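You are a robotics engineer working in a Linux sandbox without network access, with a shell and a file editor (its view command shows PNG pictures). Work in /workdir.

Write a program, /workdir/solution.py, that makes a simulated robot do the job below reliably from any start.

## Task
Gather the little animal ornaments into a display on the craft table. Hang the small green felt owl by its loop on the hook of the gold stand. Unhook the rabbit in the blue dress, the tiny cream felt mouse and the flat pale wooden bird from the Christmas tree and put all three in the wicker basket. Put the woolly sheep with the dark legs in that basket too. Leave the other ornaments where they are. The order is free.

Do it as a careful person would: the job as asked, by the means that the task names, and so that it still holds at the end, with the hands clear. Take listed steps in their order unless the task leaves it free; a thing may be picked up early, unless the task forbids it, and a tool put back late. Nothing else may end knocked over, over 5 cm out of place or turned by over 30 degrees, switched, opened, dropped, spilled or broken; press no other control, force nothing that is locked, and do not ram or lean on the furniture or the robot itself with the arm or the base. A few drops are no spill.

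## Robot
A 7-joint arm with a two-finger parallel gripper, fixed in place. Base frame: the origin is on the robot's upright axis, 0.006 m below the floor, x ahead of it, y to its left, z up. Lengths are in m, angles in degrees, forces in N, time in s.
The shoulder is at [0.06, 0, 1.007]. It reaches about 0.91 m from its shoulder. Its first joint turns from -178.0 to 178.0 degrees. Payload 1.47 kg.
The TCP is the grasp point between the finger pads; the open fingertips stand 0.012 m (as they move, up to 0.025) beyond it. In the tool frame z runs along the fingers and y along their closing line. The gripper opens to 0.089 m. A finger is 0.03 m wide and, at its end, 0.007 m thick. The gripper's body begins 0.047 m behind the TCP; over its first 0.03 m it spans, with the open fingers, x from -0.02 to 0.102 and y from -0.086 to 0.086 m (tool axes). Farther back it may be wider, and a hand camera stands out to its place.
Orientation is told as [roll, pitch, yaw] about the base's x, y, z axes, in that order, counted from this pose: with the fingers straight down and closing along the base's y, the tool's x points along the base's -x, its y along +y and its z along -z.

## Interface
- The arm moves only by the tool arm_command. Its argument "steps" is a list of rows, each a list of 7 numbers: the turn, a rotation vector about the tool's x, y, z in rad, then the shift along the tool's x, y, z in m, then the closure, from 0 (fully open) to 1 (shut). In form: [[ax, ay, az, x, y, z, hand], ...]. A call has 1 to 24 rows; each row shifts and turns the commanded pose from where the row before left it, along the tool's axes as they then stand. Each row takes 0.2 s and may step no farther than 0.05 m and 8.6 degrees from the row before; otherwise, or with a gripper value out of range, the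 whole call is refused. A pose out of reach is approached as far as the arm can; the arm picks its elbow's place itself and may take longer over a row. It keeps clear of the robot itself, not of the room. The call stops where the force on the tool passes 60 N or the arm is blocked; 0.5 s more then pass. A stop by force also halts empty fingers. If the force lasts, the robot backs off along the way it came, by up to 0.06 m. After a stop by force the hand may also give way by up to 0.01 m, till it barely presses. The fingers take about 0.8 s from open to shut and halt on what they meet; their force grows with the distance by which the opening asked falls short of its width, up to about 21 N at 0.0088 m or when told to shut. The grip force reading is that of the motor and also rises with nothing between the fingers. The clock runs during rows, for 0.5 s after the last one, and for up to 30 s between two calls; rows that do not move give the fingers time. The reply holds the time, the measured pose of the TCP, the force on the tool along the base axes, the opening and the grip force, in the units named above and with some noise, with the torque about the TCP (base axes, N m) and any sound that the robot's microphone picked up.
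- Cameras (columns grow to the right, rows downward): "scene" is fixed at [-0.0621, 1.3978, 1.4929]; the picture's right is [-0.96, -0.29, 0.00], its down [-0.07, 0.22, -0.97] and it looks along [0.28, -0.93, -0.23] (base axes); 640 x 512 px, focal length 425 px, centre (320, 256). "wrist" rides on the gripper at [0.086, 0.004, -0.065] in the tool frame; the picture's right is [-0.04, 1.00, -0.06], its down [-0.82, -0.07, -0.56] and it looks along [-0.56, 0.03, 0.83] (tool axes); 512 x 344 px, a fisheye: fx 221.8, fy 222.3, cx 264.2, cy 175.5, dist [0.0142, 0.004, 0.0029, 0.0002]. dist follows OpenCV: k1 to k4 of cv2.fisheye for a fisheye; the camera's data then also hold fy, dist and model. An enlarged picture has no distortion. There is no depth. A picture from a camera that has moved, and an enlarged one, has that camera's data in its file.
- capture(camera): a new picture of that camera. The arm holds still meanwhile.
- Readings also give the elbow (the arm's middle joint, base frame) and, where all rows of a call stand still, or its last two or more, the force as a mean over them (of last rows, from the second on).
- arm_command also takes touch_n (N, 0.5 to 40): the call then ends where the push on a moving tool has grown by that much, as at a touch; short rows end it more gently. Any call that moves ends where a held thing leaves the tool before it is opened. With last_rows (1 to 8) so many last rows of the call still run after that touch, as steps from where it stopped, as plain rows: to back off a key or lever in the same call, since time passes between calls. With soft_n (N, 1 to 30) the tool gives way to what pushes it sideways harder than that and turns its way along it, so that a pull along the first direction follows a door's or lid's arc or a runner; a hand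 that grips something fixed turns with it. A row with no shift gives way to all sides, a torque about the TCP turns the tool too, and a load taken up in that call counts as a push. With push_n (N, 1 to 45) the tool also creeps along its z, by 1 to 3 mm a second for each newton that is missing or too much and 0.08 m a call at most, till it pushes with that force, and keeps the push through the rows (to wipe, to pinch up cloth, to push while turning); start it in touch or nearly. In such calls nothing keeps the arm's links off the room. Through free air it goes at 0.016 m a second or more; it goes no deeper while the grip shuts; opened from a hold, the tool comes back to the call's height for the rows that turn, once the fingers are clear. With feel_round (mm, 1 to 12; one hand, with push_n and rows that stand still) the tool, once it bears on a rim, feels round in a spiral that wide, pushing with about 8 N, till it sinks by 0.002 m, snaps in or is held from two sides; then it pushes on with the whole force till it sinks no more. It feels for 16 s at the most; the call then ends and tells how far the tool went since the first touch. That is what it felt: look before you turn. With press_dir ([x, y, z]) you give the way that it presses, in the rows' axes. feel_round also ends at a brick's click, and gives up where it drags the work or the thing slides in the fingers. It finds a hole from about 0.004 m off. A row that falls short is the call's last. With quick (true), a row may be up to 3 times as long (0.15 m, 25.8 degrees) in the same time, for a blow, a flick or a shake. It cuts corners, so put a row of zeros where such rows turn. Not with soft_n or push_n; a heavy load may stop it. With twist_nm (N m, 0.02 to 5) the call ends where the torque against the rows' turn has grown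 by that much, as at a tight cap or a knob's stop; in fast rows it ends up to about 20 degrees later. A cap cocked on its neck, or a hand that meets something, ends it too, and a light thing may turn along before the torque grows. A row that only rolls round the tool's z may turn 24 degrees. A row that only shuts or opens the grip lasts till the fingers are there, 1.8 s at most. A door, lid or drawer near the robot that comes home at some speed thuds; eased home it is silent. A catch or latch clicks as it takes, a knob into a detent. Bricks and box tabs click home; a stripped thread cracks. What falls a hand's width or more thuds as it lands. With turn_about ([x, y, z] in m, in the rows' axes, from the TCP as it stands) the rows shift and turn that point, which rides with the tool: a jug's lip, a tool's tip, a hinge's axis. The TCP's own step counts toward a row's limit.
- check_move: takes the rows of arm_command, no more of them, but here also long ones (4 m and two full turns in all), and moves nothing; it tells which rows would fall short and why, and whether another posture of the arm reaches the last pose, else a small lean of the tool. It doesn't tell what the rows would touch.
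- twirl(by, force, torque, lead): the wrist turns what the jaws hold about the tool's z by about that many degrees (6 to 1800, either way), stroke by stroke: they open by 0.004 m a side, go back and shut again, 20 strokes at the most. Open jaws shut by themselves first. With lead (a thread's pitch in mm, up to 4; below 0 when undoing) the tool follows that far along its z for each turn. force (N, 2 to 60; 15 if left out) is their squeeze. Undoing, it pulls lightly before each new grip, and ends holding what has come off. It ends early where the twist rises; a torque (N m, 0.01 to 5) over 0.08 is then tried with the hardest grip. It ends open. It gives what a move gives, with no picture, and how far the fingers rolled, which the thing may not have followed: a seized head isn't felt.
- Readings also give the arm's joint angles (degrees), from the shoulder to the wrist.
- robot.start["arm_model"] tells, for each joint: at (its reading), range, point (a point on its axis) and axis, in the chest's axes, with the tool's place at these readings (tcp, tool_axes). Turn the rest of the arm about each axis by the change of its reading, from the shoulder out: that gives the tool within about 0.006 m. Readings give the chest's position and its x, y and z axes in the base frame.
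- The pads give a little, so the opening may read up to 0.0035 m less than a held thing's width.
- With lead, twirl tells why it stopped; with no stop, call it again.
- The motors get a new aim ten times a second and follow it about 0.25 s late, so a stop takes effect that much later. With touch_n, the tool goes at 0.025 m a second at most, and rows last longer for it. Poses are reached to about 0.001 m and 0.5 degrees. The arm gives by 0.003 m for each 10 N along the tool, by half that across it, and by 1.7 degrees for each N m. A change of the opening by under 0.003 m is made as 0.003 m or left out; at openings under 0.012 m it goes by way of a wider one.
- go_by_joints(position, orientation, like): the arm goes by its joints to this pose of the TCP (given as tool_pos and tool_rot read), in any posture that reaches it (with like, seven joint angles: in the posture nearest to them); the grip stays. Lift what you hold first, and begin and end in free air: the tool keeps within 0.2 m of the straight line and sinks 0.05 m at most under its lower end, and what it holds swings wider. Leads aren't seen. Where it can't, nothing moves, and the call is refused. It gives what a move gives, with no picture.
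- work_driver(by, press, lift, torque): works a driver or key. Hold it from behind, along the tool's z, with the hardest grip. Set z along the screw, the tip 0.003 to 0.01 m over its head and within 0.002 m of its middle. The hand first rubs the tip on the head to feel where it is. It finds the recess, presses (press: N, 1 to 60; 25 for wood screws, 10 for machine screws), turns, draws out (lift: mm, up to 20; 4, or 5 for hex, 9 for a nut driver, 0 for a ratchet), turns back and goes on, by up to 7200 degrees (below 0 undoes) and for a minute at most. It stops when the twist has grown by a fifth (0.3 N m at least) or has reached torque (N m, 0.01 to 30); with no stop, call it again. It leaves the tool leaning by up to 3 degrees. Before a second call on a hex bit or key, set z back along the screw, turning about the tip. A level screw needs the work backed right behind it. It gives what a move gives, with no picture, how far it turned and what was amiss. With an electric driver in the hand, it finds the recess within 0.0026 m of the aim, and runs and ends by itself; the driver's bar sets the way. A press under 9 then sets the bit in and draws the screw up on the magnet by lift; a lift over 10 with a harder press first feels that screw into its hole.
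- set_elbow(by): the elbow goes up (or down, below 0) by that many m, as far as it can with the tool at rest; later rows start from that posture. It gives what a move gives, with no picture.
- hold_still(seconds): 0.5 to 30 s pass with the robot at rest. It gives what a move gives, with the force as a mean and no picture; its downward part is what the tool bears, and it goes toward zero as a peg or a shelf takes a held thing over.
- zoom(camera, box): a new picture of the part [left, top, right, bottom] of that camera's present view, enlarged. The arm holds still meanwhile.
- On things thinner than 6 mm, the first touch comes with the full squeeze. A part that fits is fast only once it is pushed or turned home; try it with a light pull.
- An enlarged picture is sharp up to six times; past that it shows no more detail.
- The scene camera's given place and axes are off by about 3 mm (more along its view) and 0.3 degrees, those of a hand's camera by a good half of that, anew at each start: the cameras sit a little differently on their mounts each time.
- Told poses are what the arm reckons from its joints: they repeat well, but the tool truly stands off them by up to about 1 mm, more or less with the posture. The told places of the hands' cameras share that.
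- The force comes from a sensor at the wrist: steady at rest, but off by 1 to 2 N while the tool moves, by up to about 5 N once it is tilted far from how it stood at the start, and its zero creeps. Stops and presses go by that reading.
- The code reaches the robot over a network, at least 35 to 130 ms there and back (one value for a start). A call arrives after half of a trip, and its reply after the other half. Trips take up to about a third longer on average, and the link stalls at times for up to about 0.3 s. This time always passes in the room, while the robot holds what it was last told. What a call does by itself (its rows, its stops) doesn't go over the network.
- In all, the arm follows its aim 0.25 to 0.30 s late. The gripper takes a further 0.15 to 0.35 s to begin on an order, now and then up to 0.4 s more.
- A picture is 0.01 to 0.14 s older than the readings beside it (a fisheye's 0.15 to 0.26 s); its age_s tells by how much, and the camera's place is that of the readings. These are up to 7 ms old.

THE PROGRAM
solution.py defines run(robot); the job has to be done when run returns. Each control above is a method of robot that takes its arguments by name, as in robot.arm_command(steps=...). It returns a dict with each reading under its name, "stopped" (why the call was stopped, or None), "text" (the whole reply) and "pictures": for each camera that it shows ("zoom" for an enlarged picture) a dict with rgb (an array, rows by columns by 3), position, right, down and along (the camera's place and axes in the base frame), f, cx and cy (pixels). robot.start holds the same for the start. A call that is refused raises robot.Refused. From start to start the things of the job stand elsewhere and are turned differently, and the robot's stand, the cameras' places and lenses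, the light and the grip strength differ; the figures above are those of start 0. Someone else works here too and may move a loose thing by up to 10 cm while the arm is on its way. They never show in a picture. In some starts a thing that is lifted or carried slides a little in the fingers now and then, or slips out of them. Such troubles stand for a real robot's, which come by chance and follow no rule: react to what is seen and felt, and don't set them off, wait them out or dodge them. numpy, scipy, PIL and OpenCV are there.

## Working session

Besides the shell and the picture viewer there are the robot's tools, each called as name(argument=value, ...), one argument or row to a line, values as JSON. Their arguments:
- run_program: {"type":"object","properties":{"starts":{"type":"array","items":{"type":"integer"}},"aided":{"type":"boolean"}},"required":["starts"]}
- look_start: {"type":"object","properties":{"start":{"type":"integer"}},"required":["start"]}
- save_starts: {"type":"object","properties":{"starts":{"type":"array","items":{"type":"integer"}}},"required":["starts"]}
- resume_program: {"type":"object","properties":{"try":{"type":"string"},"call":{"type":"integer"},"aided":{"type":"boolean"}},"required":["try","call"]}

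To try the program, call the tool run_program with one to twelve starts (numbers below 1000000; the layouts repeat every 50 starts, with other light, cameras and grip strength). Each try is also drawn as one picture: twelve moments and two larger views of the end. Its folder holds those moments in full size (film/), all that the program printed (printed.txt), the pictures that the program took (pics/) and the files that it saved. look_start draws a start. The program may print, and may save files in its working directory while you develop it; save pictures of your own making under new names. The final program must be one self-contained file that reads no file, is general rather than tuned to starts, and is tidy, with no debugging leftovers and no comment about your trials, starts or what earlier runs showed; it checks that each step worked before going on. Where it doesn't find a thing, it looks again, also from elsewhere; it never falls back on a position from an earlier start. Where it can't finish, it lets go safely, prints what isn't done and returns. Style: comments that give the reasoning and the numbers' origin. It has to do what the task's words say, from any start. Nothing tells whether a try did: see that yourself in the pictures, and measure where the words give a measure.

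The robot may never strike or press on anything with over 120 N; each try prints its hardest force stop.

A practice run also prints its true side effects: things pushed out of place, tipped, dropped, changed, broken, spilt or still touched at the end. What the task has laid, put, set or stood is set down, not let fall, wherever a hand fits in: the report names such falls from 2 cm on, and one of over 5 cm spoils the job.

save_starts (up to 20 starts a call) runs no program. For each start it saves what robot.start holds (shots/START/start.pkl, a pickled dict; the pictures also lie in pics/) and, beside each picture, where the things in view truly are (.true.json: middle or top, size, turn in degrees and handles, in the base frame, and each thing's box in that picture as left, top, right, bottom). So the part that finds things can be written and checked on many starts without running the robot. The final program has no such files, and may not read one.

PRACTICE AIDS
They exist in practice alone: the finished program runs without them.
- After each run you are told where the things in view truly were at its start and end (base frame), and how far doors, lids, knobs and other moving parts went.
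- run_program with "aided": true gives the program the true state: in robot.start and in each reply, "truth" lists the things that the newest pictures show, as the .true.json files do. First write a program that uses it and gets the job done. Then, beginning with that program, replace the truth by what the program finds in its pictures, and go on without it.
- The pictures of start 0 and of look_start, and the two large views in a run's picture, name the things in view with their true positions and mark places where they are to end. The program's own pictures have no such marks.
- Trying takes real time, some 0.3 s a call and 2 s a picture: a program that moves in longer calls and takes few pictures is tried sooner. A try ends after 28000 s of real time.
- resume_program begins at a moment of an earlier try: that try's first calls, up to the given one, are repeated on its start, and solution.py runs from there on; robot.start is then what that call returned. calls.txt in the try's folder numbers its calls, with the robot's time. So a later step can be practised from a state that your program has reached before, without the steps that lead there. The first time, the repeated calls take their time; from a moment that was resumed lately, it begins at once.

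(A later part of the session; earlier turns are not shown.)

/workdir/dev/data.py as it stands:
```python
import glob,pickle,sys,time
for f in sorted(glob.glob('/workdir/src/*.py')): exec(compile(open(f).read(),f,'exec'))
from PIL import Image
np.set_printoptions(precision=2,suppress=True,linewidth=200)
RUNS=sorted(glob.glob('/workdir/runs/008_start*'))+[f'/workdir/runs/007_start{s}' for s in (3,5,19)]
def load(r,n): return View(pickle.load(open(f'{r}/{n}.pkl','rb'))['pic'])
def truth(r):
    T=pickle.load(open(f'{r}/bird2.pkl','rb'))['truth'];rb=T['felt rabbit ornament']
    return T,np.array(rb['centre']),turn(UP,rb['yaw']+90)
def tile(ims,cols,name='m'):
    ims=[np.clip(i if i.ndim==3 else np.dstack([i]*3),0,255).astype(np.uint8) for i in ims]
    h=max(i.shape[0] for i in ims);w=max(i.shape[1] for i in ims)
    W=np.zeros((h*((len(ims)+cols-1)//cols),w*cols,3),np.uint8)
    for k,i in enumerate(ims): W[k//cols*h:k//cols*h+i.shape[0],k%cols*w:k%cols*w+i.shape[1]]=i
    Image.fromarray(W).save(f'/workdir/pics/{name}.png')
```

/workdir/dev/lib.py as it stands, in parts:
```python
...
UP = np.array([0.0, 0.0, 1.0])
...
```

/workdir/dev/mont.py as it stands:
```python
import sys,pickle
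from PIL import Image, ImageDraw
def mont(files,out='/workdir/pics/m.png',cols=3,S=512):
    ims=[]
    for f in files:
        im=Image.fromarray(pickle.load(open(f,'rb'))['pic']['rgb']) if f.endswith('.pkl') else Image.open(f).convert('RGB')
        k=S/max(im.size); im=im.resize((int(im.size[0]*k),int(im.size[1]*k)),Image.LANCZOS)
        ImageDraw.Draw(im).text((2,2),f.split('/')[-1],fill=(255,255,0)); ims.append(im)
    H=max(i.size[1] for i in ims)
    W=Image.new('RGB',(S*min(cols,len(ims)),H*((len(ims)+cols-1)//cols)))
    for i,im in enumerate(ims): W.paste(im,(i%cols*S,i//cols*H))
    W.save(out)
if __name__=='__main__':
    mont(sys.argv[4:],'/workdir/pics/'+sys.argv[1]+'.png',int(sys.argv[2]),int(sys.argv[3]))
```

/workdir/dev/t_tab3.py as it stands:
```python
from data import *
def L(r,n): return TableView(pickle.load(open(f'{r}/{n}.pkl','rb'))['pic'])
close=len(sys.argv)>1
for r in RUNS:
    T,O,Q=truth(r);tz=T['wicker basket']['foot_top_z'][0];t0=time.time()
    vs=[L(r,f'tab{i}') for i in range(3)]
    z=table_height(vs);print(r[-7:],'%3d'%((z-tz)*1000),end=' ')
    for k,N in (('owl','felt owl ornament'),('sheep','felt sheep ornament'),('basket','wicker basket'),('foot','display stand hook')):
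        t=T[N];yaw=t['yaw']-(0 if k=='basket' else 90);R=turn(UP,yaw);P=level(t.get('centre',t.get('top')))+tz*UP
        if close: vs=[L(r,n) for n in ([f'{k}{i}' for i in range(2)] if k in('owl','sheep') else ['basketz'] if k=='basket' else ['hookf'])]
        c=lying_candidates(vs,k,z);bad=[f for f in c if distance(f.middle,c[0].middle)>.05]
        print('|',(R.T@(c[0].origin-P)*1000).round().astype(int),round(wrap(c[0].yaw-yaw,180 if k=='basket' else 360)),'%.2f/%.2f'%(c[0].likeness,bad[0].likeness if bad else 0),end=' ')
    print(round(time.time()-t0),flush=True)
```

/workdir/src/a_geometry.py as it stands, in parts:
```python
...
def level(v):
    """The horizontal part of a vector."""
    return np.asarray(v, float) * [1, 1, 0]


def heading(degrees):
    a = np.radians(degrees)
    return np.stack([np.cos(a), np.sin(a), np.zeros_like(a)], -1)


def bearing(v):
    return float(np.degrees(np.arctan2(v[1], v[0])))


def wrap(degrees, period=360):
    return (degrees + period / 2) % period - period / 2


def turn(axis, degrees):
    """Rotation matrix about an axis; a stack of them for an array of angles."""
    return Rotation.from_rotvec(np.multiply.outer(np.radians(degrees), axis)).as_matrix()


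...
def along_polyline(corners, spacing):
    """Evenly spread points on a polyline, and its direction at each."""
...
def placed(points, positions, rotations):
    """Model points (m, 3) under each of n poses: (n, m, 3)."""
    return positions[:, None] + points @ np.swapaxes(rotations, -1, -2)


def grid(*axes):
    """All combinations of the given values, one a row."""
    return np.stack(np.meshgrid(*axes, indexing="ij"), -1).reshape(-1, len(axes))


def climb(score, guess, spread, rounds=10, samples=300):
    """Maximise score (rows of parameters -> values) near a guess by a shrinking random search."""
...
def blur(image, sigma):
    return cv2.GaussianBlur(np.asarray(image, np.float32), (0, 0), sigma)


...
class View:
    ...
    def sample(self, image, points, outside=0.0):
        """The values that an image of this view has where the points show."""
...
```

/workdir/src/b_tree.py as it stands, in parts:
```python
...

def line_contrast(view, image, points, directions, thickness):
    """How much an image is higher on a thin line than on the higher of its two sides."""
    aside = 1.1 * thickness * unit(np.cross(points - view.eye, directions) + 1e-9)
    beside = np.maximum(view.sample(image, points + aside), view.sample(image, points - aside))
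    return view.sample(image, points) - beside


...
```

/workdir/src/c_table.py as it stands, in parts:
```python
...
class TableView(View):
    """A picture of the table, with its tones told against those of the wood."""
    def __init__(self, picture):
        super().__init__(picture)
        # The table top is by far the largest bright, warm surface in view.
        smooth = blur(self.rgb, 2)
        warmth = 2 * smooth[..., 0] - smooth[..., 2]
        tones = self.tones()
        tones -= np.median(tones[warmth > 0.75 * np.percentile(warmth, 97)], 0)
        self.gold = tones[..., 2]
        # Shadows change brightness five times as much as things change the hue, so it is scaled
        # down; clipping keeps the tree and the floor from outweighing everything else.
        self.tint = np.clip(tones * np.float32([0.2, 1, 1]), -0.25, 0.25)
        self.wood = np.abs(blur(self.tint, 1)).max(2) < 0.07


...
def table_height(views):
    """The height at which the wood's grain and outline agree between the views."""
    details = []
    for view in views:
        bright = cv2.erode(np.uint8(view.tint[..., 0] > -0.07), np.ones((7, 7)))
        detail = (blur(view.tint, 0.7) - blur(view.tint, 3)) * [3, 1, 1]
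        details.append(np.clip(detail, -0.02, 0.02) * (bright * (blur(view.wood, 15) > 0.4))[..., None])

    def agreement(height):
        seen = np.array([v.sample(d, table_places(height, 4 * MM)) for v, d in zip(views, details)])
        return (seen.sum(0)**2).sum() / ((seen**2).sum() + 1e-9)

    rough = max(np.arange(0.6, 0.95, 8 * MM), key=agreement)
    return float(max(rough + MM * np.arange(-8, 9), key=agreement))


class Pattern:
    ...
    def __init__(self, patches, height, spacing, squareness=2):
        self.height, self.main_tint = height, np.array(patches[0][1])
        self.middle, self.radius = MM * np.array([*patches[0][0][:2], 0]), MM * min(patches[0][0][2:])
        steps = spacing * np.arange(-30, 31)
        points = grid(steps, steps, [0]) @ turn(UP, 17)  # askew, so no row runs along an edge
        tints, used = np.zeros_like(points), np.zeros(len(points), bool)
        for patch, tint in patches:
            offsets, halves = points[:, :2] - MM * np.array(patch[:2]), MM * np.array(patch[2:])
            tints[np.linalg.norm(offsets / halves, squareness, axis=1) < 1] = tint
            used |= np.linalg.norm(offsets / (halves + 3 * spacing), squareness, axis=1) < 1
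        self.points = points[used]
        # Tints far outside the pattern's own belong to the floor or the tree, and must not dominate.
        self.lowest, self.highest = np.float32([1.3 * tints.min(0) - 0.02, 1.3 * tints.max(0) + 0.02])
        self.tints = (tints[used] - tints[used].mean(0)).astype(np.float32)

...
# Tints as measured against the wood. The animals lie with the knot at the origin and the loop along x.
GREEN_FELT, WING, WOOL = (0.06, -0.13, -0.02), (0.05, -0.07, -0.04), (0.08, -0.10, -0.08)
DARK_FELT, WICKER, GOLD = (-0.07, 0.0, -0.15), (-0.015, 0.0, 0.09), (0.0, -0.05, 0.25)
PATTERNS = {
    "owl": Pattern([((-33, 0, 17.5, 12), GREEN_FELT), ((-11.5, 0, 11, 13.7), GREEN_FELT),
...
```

View /workdir/pics/m.png

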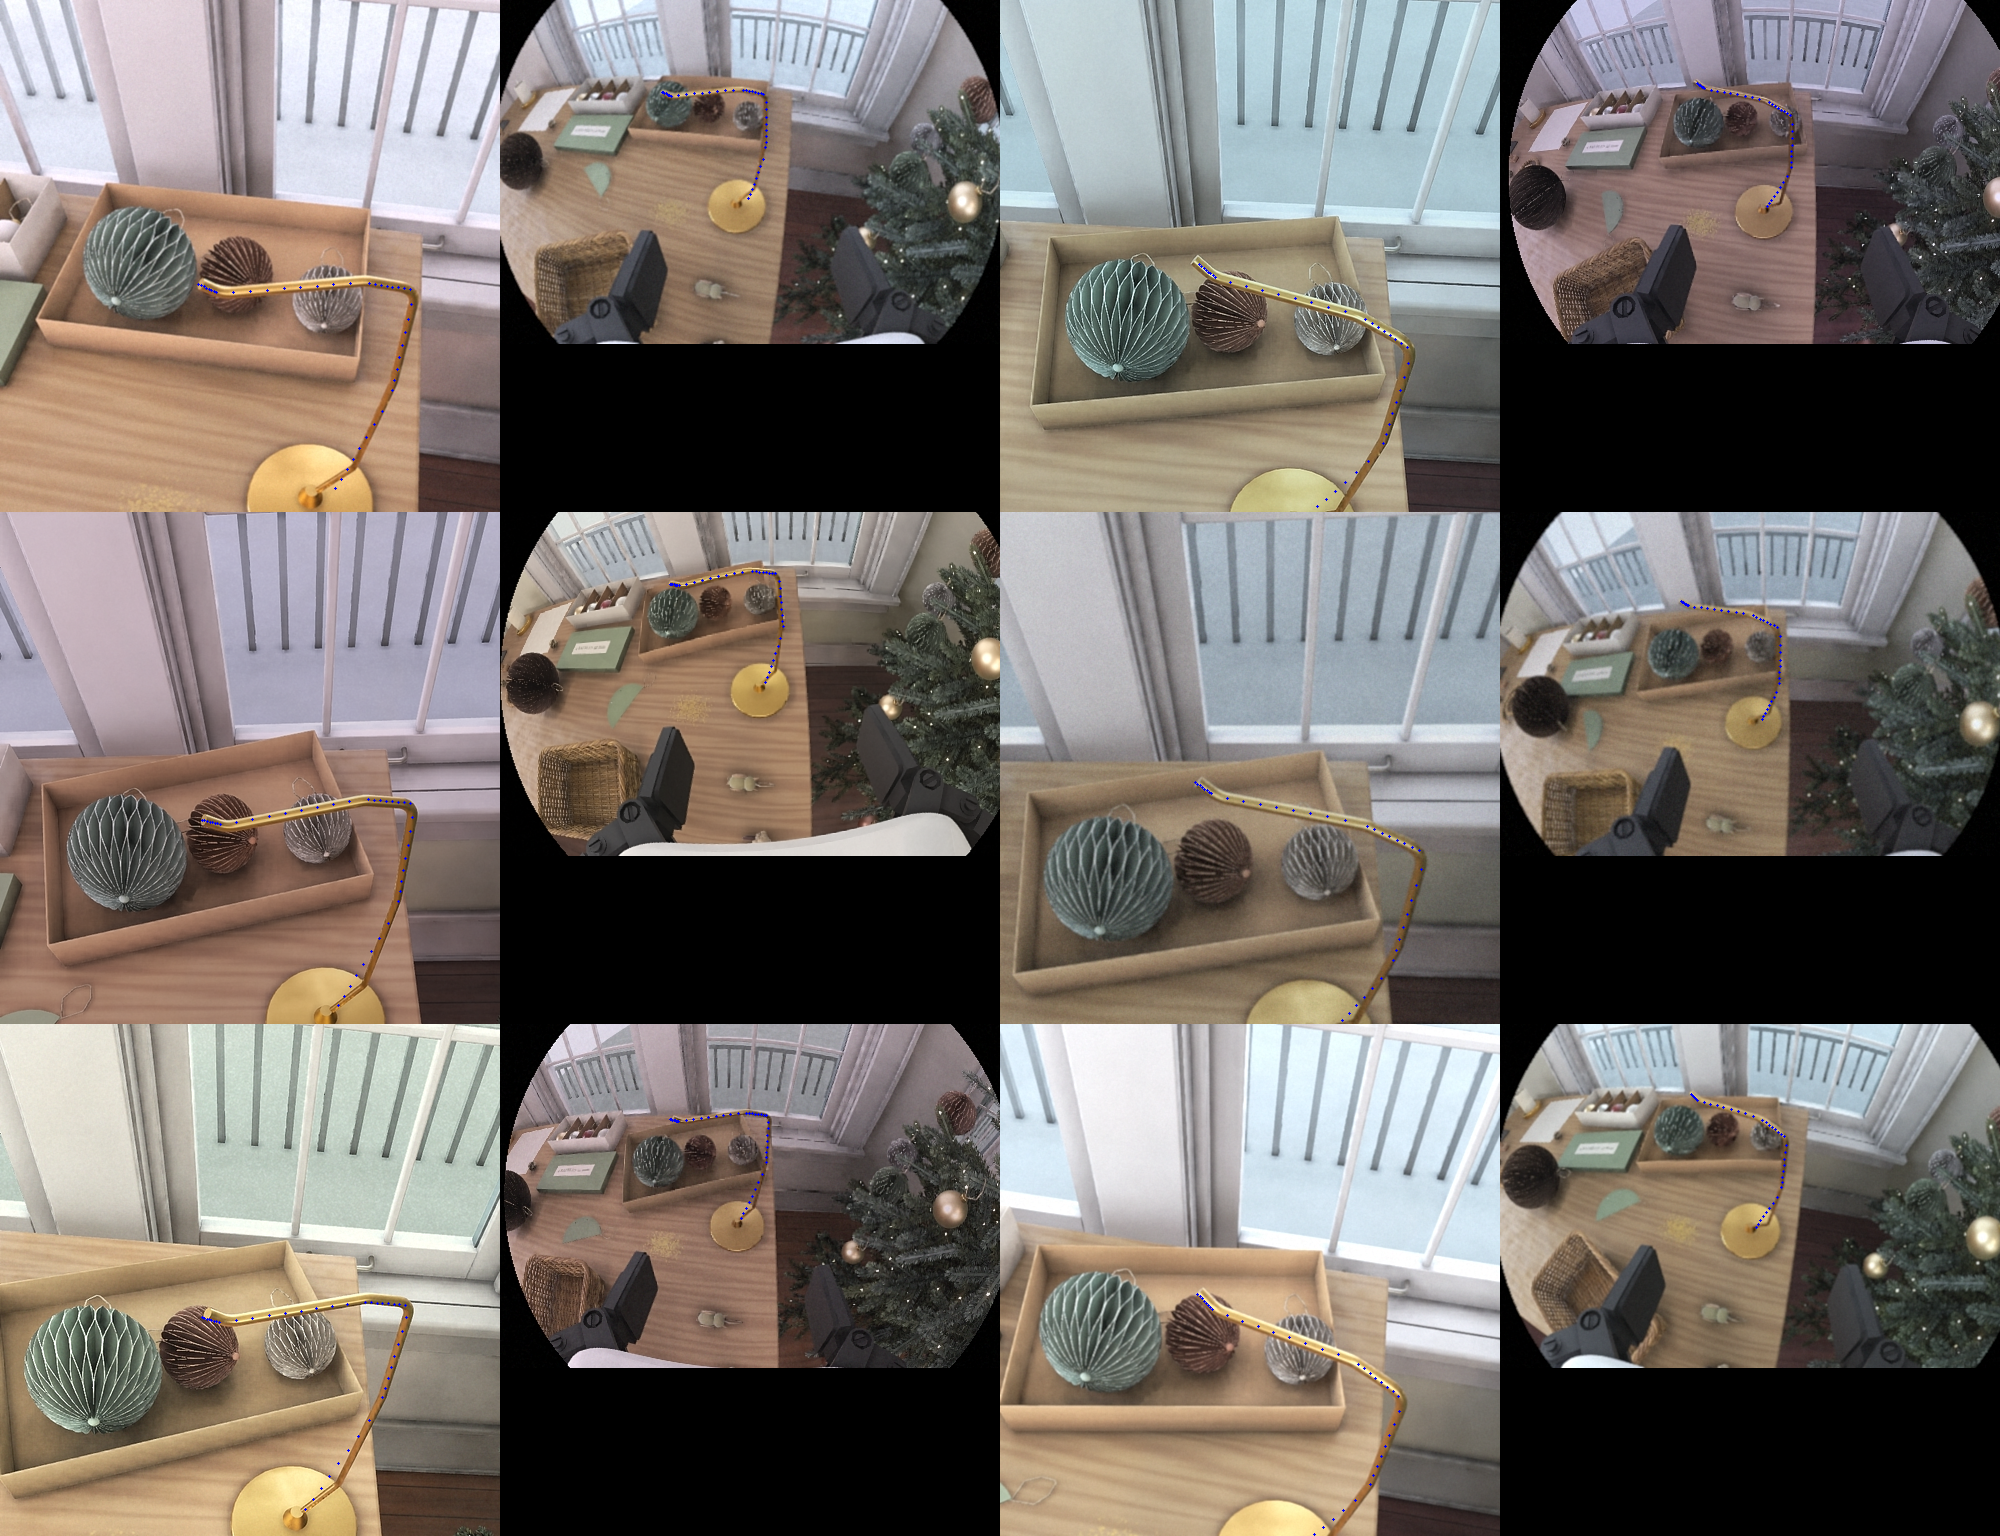

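```bash
cd /workdir; python3 - <<'E'
s=open('src/c_table.py').read()
s=s.replace('''        tones = self.tones()
        tones -= np.median''','''        tones = self.tones()
        coarseness = np.log(blur(np.abs(tones[..., 0] - blur(tones[..., 0], 1.2)), 2) + 0.002)
        tones = np.dstack([tones, coarseness])
        tones -= np.median''')
s=s.replace('''        # Shadows change brightness five times as much as things change the hue, so it is scaled
        # down; clipping keeps the tree and the floor from outweighing everything else.
        self.tint = np.clip(tones * np.float32([0.2, 1, 1]), -0.25, 0.25)
        self.wood = np.abs(blur(self.tint, 1)).max(2) < 0.07
''','''        # A tint is brightness, redness, yellowness and coarseness, scaled to a like spread on bare wood.
        self.tint = tones * np.float32([0.2, 1, 1, 0.08])
        self.wood = np.abs(blur(self.tint[..., :3], 1)).max(2) < 0.07
''')
s=s.replace("* [3, 1, 1]","* [3, 1, 1, 0]")
s=s.replace("np.zeros_like(points), np.zeros(len(points), bool)","np.zeros((len(points), 4)), np.zeros(len(points), bool)")
s=s.replace('''        self.lowest, self.highest = np.float32([1.3 * tints.min(0) - 0.02, 1.3 * tints.max(0) + 0.02])
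''','''        slack = 0.3 * np.ptp(tints, axis=0)
        self.lowest, self.highest = np.float32([tints.min(0) - slack, tints.max(0) + slack])
''')
a=s.index('GREEN_FELT, WING, WOOL =');b=s.index('PATTERNS = {')
s=s[:a]+'''GREEN_FELT, WING = (0.06, -0.13, -0.02, 0), (0.05, -0.07, -0.04, 0)
WOOL, DARK_FELT = (0.08, -0.10, -0.08, 0), (-0.07, 0, -0.15, 0)
WICKER, GOLD = (-0.03, 0, 0.09, 0.09), (0, -0.05, 0.25, 0)
'''+s[b:]
s+='''

# The stand's 6 mm rod from its upturned tip down to the middle of its foot, with the hook along x.
ROD = MM * np.array([(76, 0, 306), (65.5, 0, 298), (-11, 0, 298), (-41, 0, 287), (-48, 0, 183),
                     (-35, 0, 70), (0, 0, 15)])
ROD_THICKNESS = 6 * MM


def rod_score(views, feet, yaws):
    """The share of the stand's upper half that shows as a line yellower than what lies behind it."""
    points, directions = along_polyline(ROD[:5], 6 * MM)
    R = turn(UP, yaws)
    points, directions = placed(points, feet, R), placed(directions, 0 * feet, R)
    return np.mean([np.tanh(line_contrast(v, v.gold, points, directions, 0.7 * ROD_THICKNESS) / 0.15)
                    .clip(0).mean(1) for v in views], 0)


class Stand:
    """The gold stand, fitted near a guess at its foot."""

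    def __init__(self, views, foot):
        def score(rows):
            return rod_score(views, rows[:, :3], rows[:, 3])

        steps = MM * np.arange(-16, 17, 4)
        rows = np.append(foot, 0) + grid(steps, steps, steps[3:-3], np.arange(0, 360, 5))
        best, self.score = climb(score, rows[np.argsort(-score(rows))[:8]], [3 * MM] * 3 + [3])
        self.foot, self.yaw = best[:3], best[3]
        self.out = heading(self.yaw)
        self.tip, self.bend = self.foot + ROD[:2] @ turn(UP, self.yaw).T
'''
open('src/c_table.py','w').write(s)
s=open('src/b_tree.py').read()
s=s.replace('''def line_contrast(''','''def foliage_bearing(view):
    """The mean bearing of the needles around eye level: nothing else is so dark, coarse and green."""
    brightness, redness, _ = np.moveaxis(view.tones(), -1, 0)
    coarseness = blur(np.abs(brightness - blur(brightness, 2)), 4)
    rays = grid(bearing(view.axes[:, 2]) + np.arange(-50, 51), np.linspace(-0.35, 0.1, 20))
    points = view.eye + heading(rays[:, 0]) + rays[:, 1:] * UP
    brightness, redness, coarseness = (view.sample(blur(m, 2), points) for m in (brightness, redness, coarseness))
    # The brightest things in view, walls or window, tell what white looks like.
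    white = brightness > np.percentile(brightness, 90)
    needles = ((brightness < brightness[white].mean() - 0.4) & (redness < np.median(redness[white]) + 0.02)
               & (coarseness > 0.025))
    return float(np.median(rays[needles, 0])) if needles.mean() > 0.05 else None


def line_contrast(''')
open('src/b_tree.py','w').write(s)
E
cd dev; cat > t_hook2.py <<'E'
from data import *
def L(r,n): return TableView(pickle.load(open(f'{r}/{n}.pkl','rb'))['pic'])
rng=np.random.default_rng(0)
for r in RUNS:
    T,O,Q=truth(r);tz=T['wicker basket']['foot_top_z'][0];t=T['display stand hook']
    vs=[L(r,n) for n in ('hook0','hook1','hook2')]
    R=turn(UP,t['yaw']-90);P=level(t['top'])+tz*UP+R@[-.043,0,0]
    s=Stand(vs,P+rng.normal(size=3)*[.008,.008,.001])
    print(r[-7:],R.T@(s.foot-P)*1000,round(wrap(s.yaw-t['yaw']+90),1),round(s.score,2),round(Stand(vs,P+[.05,.05,0]).score,2),end=' ')
    for i in range(2):
        v=load(r,f'treeA{i}');b=foliage_bearing(v);tb=bearing(O+Q@[.25,-.25,0]-v.eye)
        print('|',round(tb-bearing(v.axes[:,2])),b and round(b-tb),end=' ')
    print()
E
python3 t_tab3.py > /tmp/a & python3 t_hook2.py; python3 t_tab3.py c >/tmp/b; wait; cut -d'|' -f1,4 /tmp/a /tmp/b
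```

```text
start10 [-1.09 -4.44 -3.24] -0.5 0.97 0.48 | 17 5 | 62 -23 
tart102 [ 1.64 -1.47  2.65] 0.4 0.95 0.18 | -12 5 | 36 -1 
start12 [-1.67 -2.35 -0.93] 0.7 0.96 0.3 | -7 6 | 40 -9 
start14 [-2.36 -1.88  2.23] -0.7 0.92 0.35 | -70 25 | -26 7 
start15 [-3.26 -2.6  -1.96] 0.2 0.96 0.48 | -6 4 | 41 -3 
start21 [0.54 3.22 1.27] 0.4 0.94 0.18 | -2 3 | 45 -11 
start25 [-0.51 -3.81 -4.73] -0.0 0.95 0.49 | -1 6 | 48 -10 
start26 [-1.7  -3.93 -2.79] -1.1 0.97 0.15 | -71 24 | -28 6 
_start4 [-0.85 -3.7  -5.51] 0.0 0.96 0.16 | -63 21 | -19 5 
start51 [ 2.43 -5.71 -7.06] -0.7 0.95 0.49 | -1 3 | 46 -14 
_start8 [-1.5  -0.64  1.97] -0.0 0.96 0.16 | -54 12 | -9 7 
_start9 [1.12 2.66 5.71] -0.8 0.94 0.18 | -16 7 | 33 0 
_start3 [-2.58 -3.38 -2.65] -0.3 0.95 0.13 | -84 None | -51 12 
_start5 [-0.4  -1.22  0.02] -0.1 0.96 0.36 | -90 None | -58 18 
start19 [-1.52 -3.02 -4.63] 0.3 0.95 0.5 | -32 7 | 11 7 
start10  15 | [  8 -21 115] 1 0.46/0.40 
tart102   0 | [ 0  3 95] -1 0.72/0.35 
start12 -13 | [-1 -5 86] -6 0.55/0.16 
start14   3 | [ 1  4 91] 0 0.64/0.18 
start15   3 | [-5 -5 97] 1 0.59/0.22 
start21   5 | [ 8 -4 96] -1 0.48/0.32 
start25  -3 | [41 18 78] 3 0.29/0.27 
start26  -9 | [ 1  1 91] 0 0.61/0.19 
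_start4   4 | [-5  9 94] 1 0.72/0.21 
start51  -2 | [ 0 -3 86] 1 0.72/0.19 
_start8   6 | [ 1 -4 93] 0 0.62/0.22 
_start9 -11 | [42 19 58] 87 0.44/0.34 
_start3  -9 | [ 0  1 86] 0 0.74/0.19 
_start5   3 | [ 0 -1 89] -1 0.53/0.19 
start19   1 | [ 25 -28  92] 83 0.45/0.35 
start10  15 | [  1  -2 103] 0 0.74/0.00 
tart102   0 | [-1  2 88] -1 0.81/0.00 
start12 -13 | [ 4  1 74] 2 0.72/0.34 
start14   3 | [-3 -2 91] 0 0.79/0.00 
start15   3 | [-6  0 91] 1 0.72/0.00 
start21   5 | [ 1  0 93] 2 0.69/0.40 
start25  -3 | [ 1  0 84] 2 0.70/0.30 
start26  -9 | [ 0 -2 78] 1 0.74/0.45 
_start4   4 | [-1  2 92] 0 0.77/0.00 
start51  -2 | [-3 -1 85] 1 0.80/0.39 
_start8   6 | [ 2  0 94] 3 0.73/0.09 
_start9 -11 | [ 0  7 76] -3 0.64/0.00 
_start3  -9 | [ 2  3 78] 0 0.81/0.00 
_start5   3 | [ 0  2 91] 3 0.71/0.33 
start19   1 | [ 2 -4 89] 0 0.70/0.30 
```

```bash
cd /workdir; python3 - <<'E'
import pickle
s=pickle.load(open('shots/0/start.pkl','rb'))
print(s['arm_model']['range'],s['arm_model']['point'],s['arm_model']['at']);print(s.keys());print({k:v for k,v in s['pictures']['wrist'].items() if k!='rgb'})
E
r=runs/006_start0; ls $r/*.pkl | xargs -n1 basename | tr '\n' ' '; python3 dev/mont.py m 4 450 $r/mouse_over.pkl $r/rab_over.pkl $r/rab_down.pkl $r/bird_over.pkl $r/bird_put.pkl $r/owl_heldz.pkl $r/pre_hangz.pkl $r/pre_hang_sz.pkl
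```

```text
[[-175.0, 175.0], [-116.0, 118.0], [-175.0, 175.0], [-3.0, 181.0], [-175.0, 175.0], [-95.0, 178.0], [-175.0, 175.0]] [[0.06, 0.0, 0.0], [0.06, 0.0, 0.0], [-0.0441, -0.1313, 0.2404], [-0.0042, -0.1116, 0.2684], [0.2559, 0.0118, 0.4694], [0.2559, 0.0118, 0.4694], [0.3224, 0.0484, 0.3724]] [51.6, -34.87, -21.25, 99.93, -12.98, 112.6, -151.14]
dict_keys(['stopped', 'text', 't', 'tool_pos', 'tool_rot', 'ft_force', 'ft_torque', 'finger_gap', 'grip_force', 'joint angles', 'elbow', 'chest position', 'chest axes', 'pictures', 'arm_model'])
{'position': array([0.2359, 0.0518, 1.2951]), 'right': array([0.0409, 0.9972, 0.0628]), 'down': array([ 0.8249, -0.0691,  0.561 ]), 'along': array([ 0.5638,  0.0288, -0.8255]), 'f': 221.8, 'cx': 264.2, 'cy': 175.5, 'fy': 222.3, 'dist': array([0.0142, 0.004 , 0.0029, 0.0002]), 'model': 'fisheye', 'age_s': 0.206}
bird_at.pkl bird_down.pkl bird_lift.pkl bird_off.pkl bird_over.pkl bird_pre.pkl bird_prez.pkl bird_put.pkl hook0.pkl hook0w.pkl hook0z.pkl hook1.pkl hook1w.pkl hook1z.pkl hook2.pkl hook2w.pkl hook2z.pkl mouse_at.pkl mouse_down.pkl mouse_lift.pkl mouse_off.pkl mouse_over.pkl mouse_pre.pkl mouse_prez.pkl mouse_put.pkl owl0.pkl owl1.pkl owl2.pkl owl_held.pkl owl_heldz.pkl pre_hang.pkl pre_hang_s.pkl pre_hang_sz.pkl pre_hangz.pkl rab_at.pkl rab_down.pkl rab_lift.pkl rab_off.pkl rab_over.pkl rab_pre.pkl rab_prez.pkl rab_put.pkl survey.pkl 
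```

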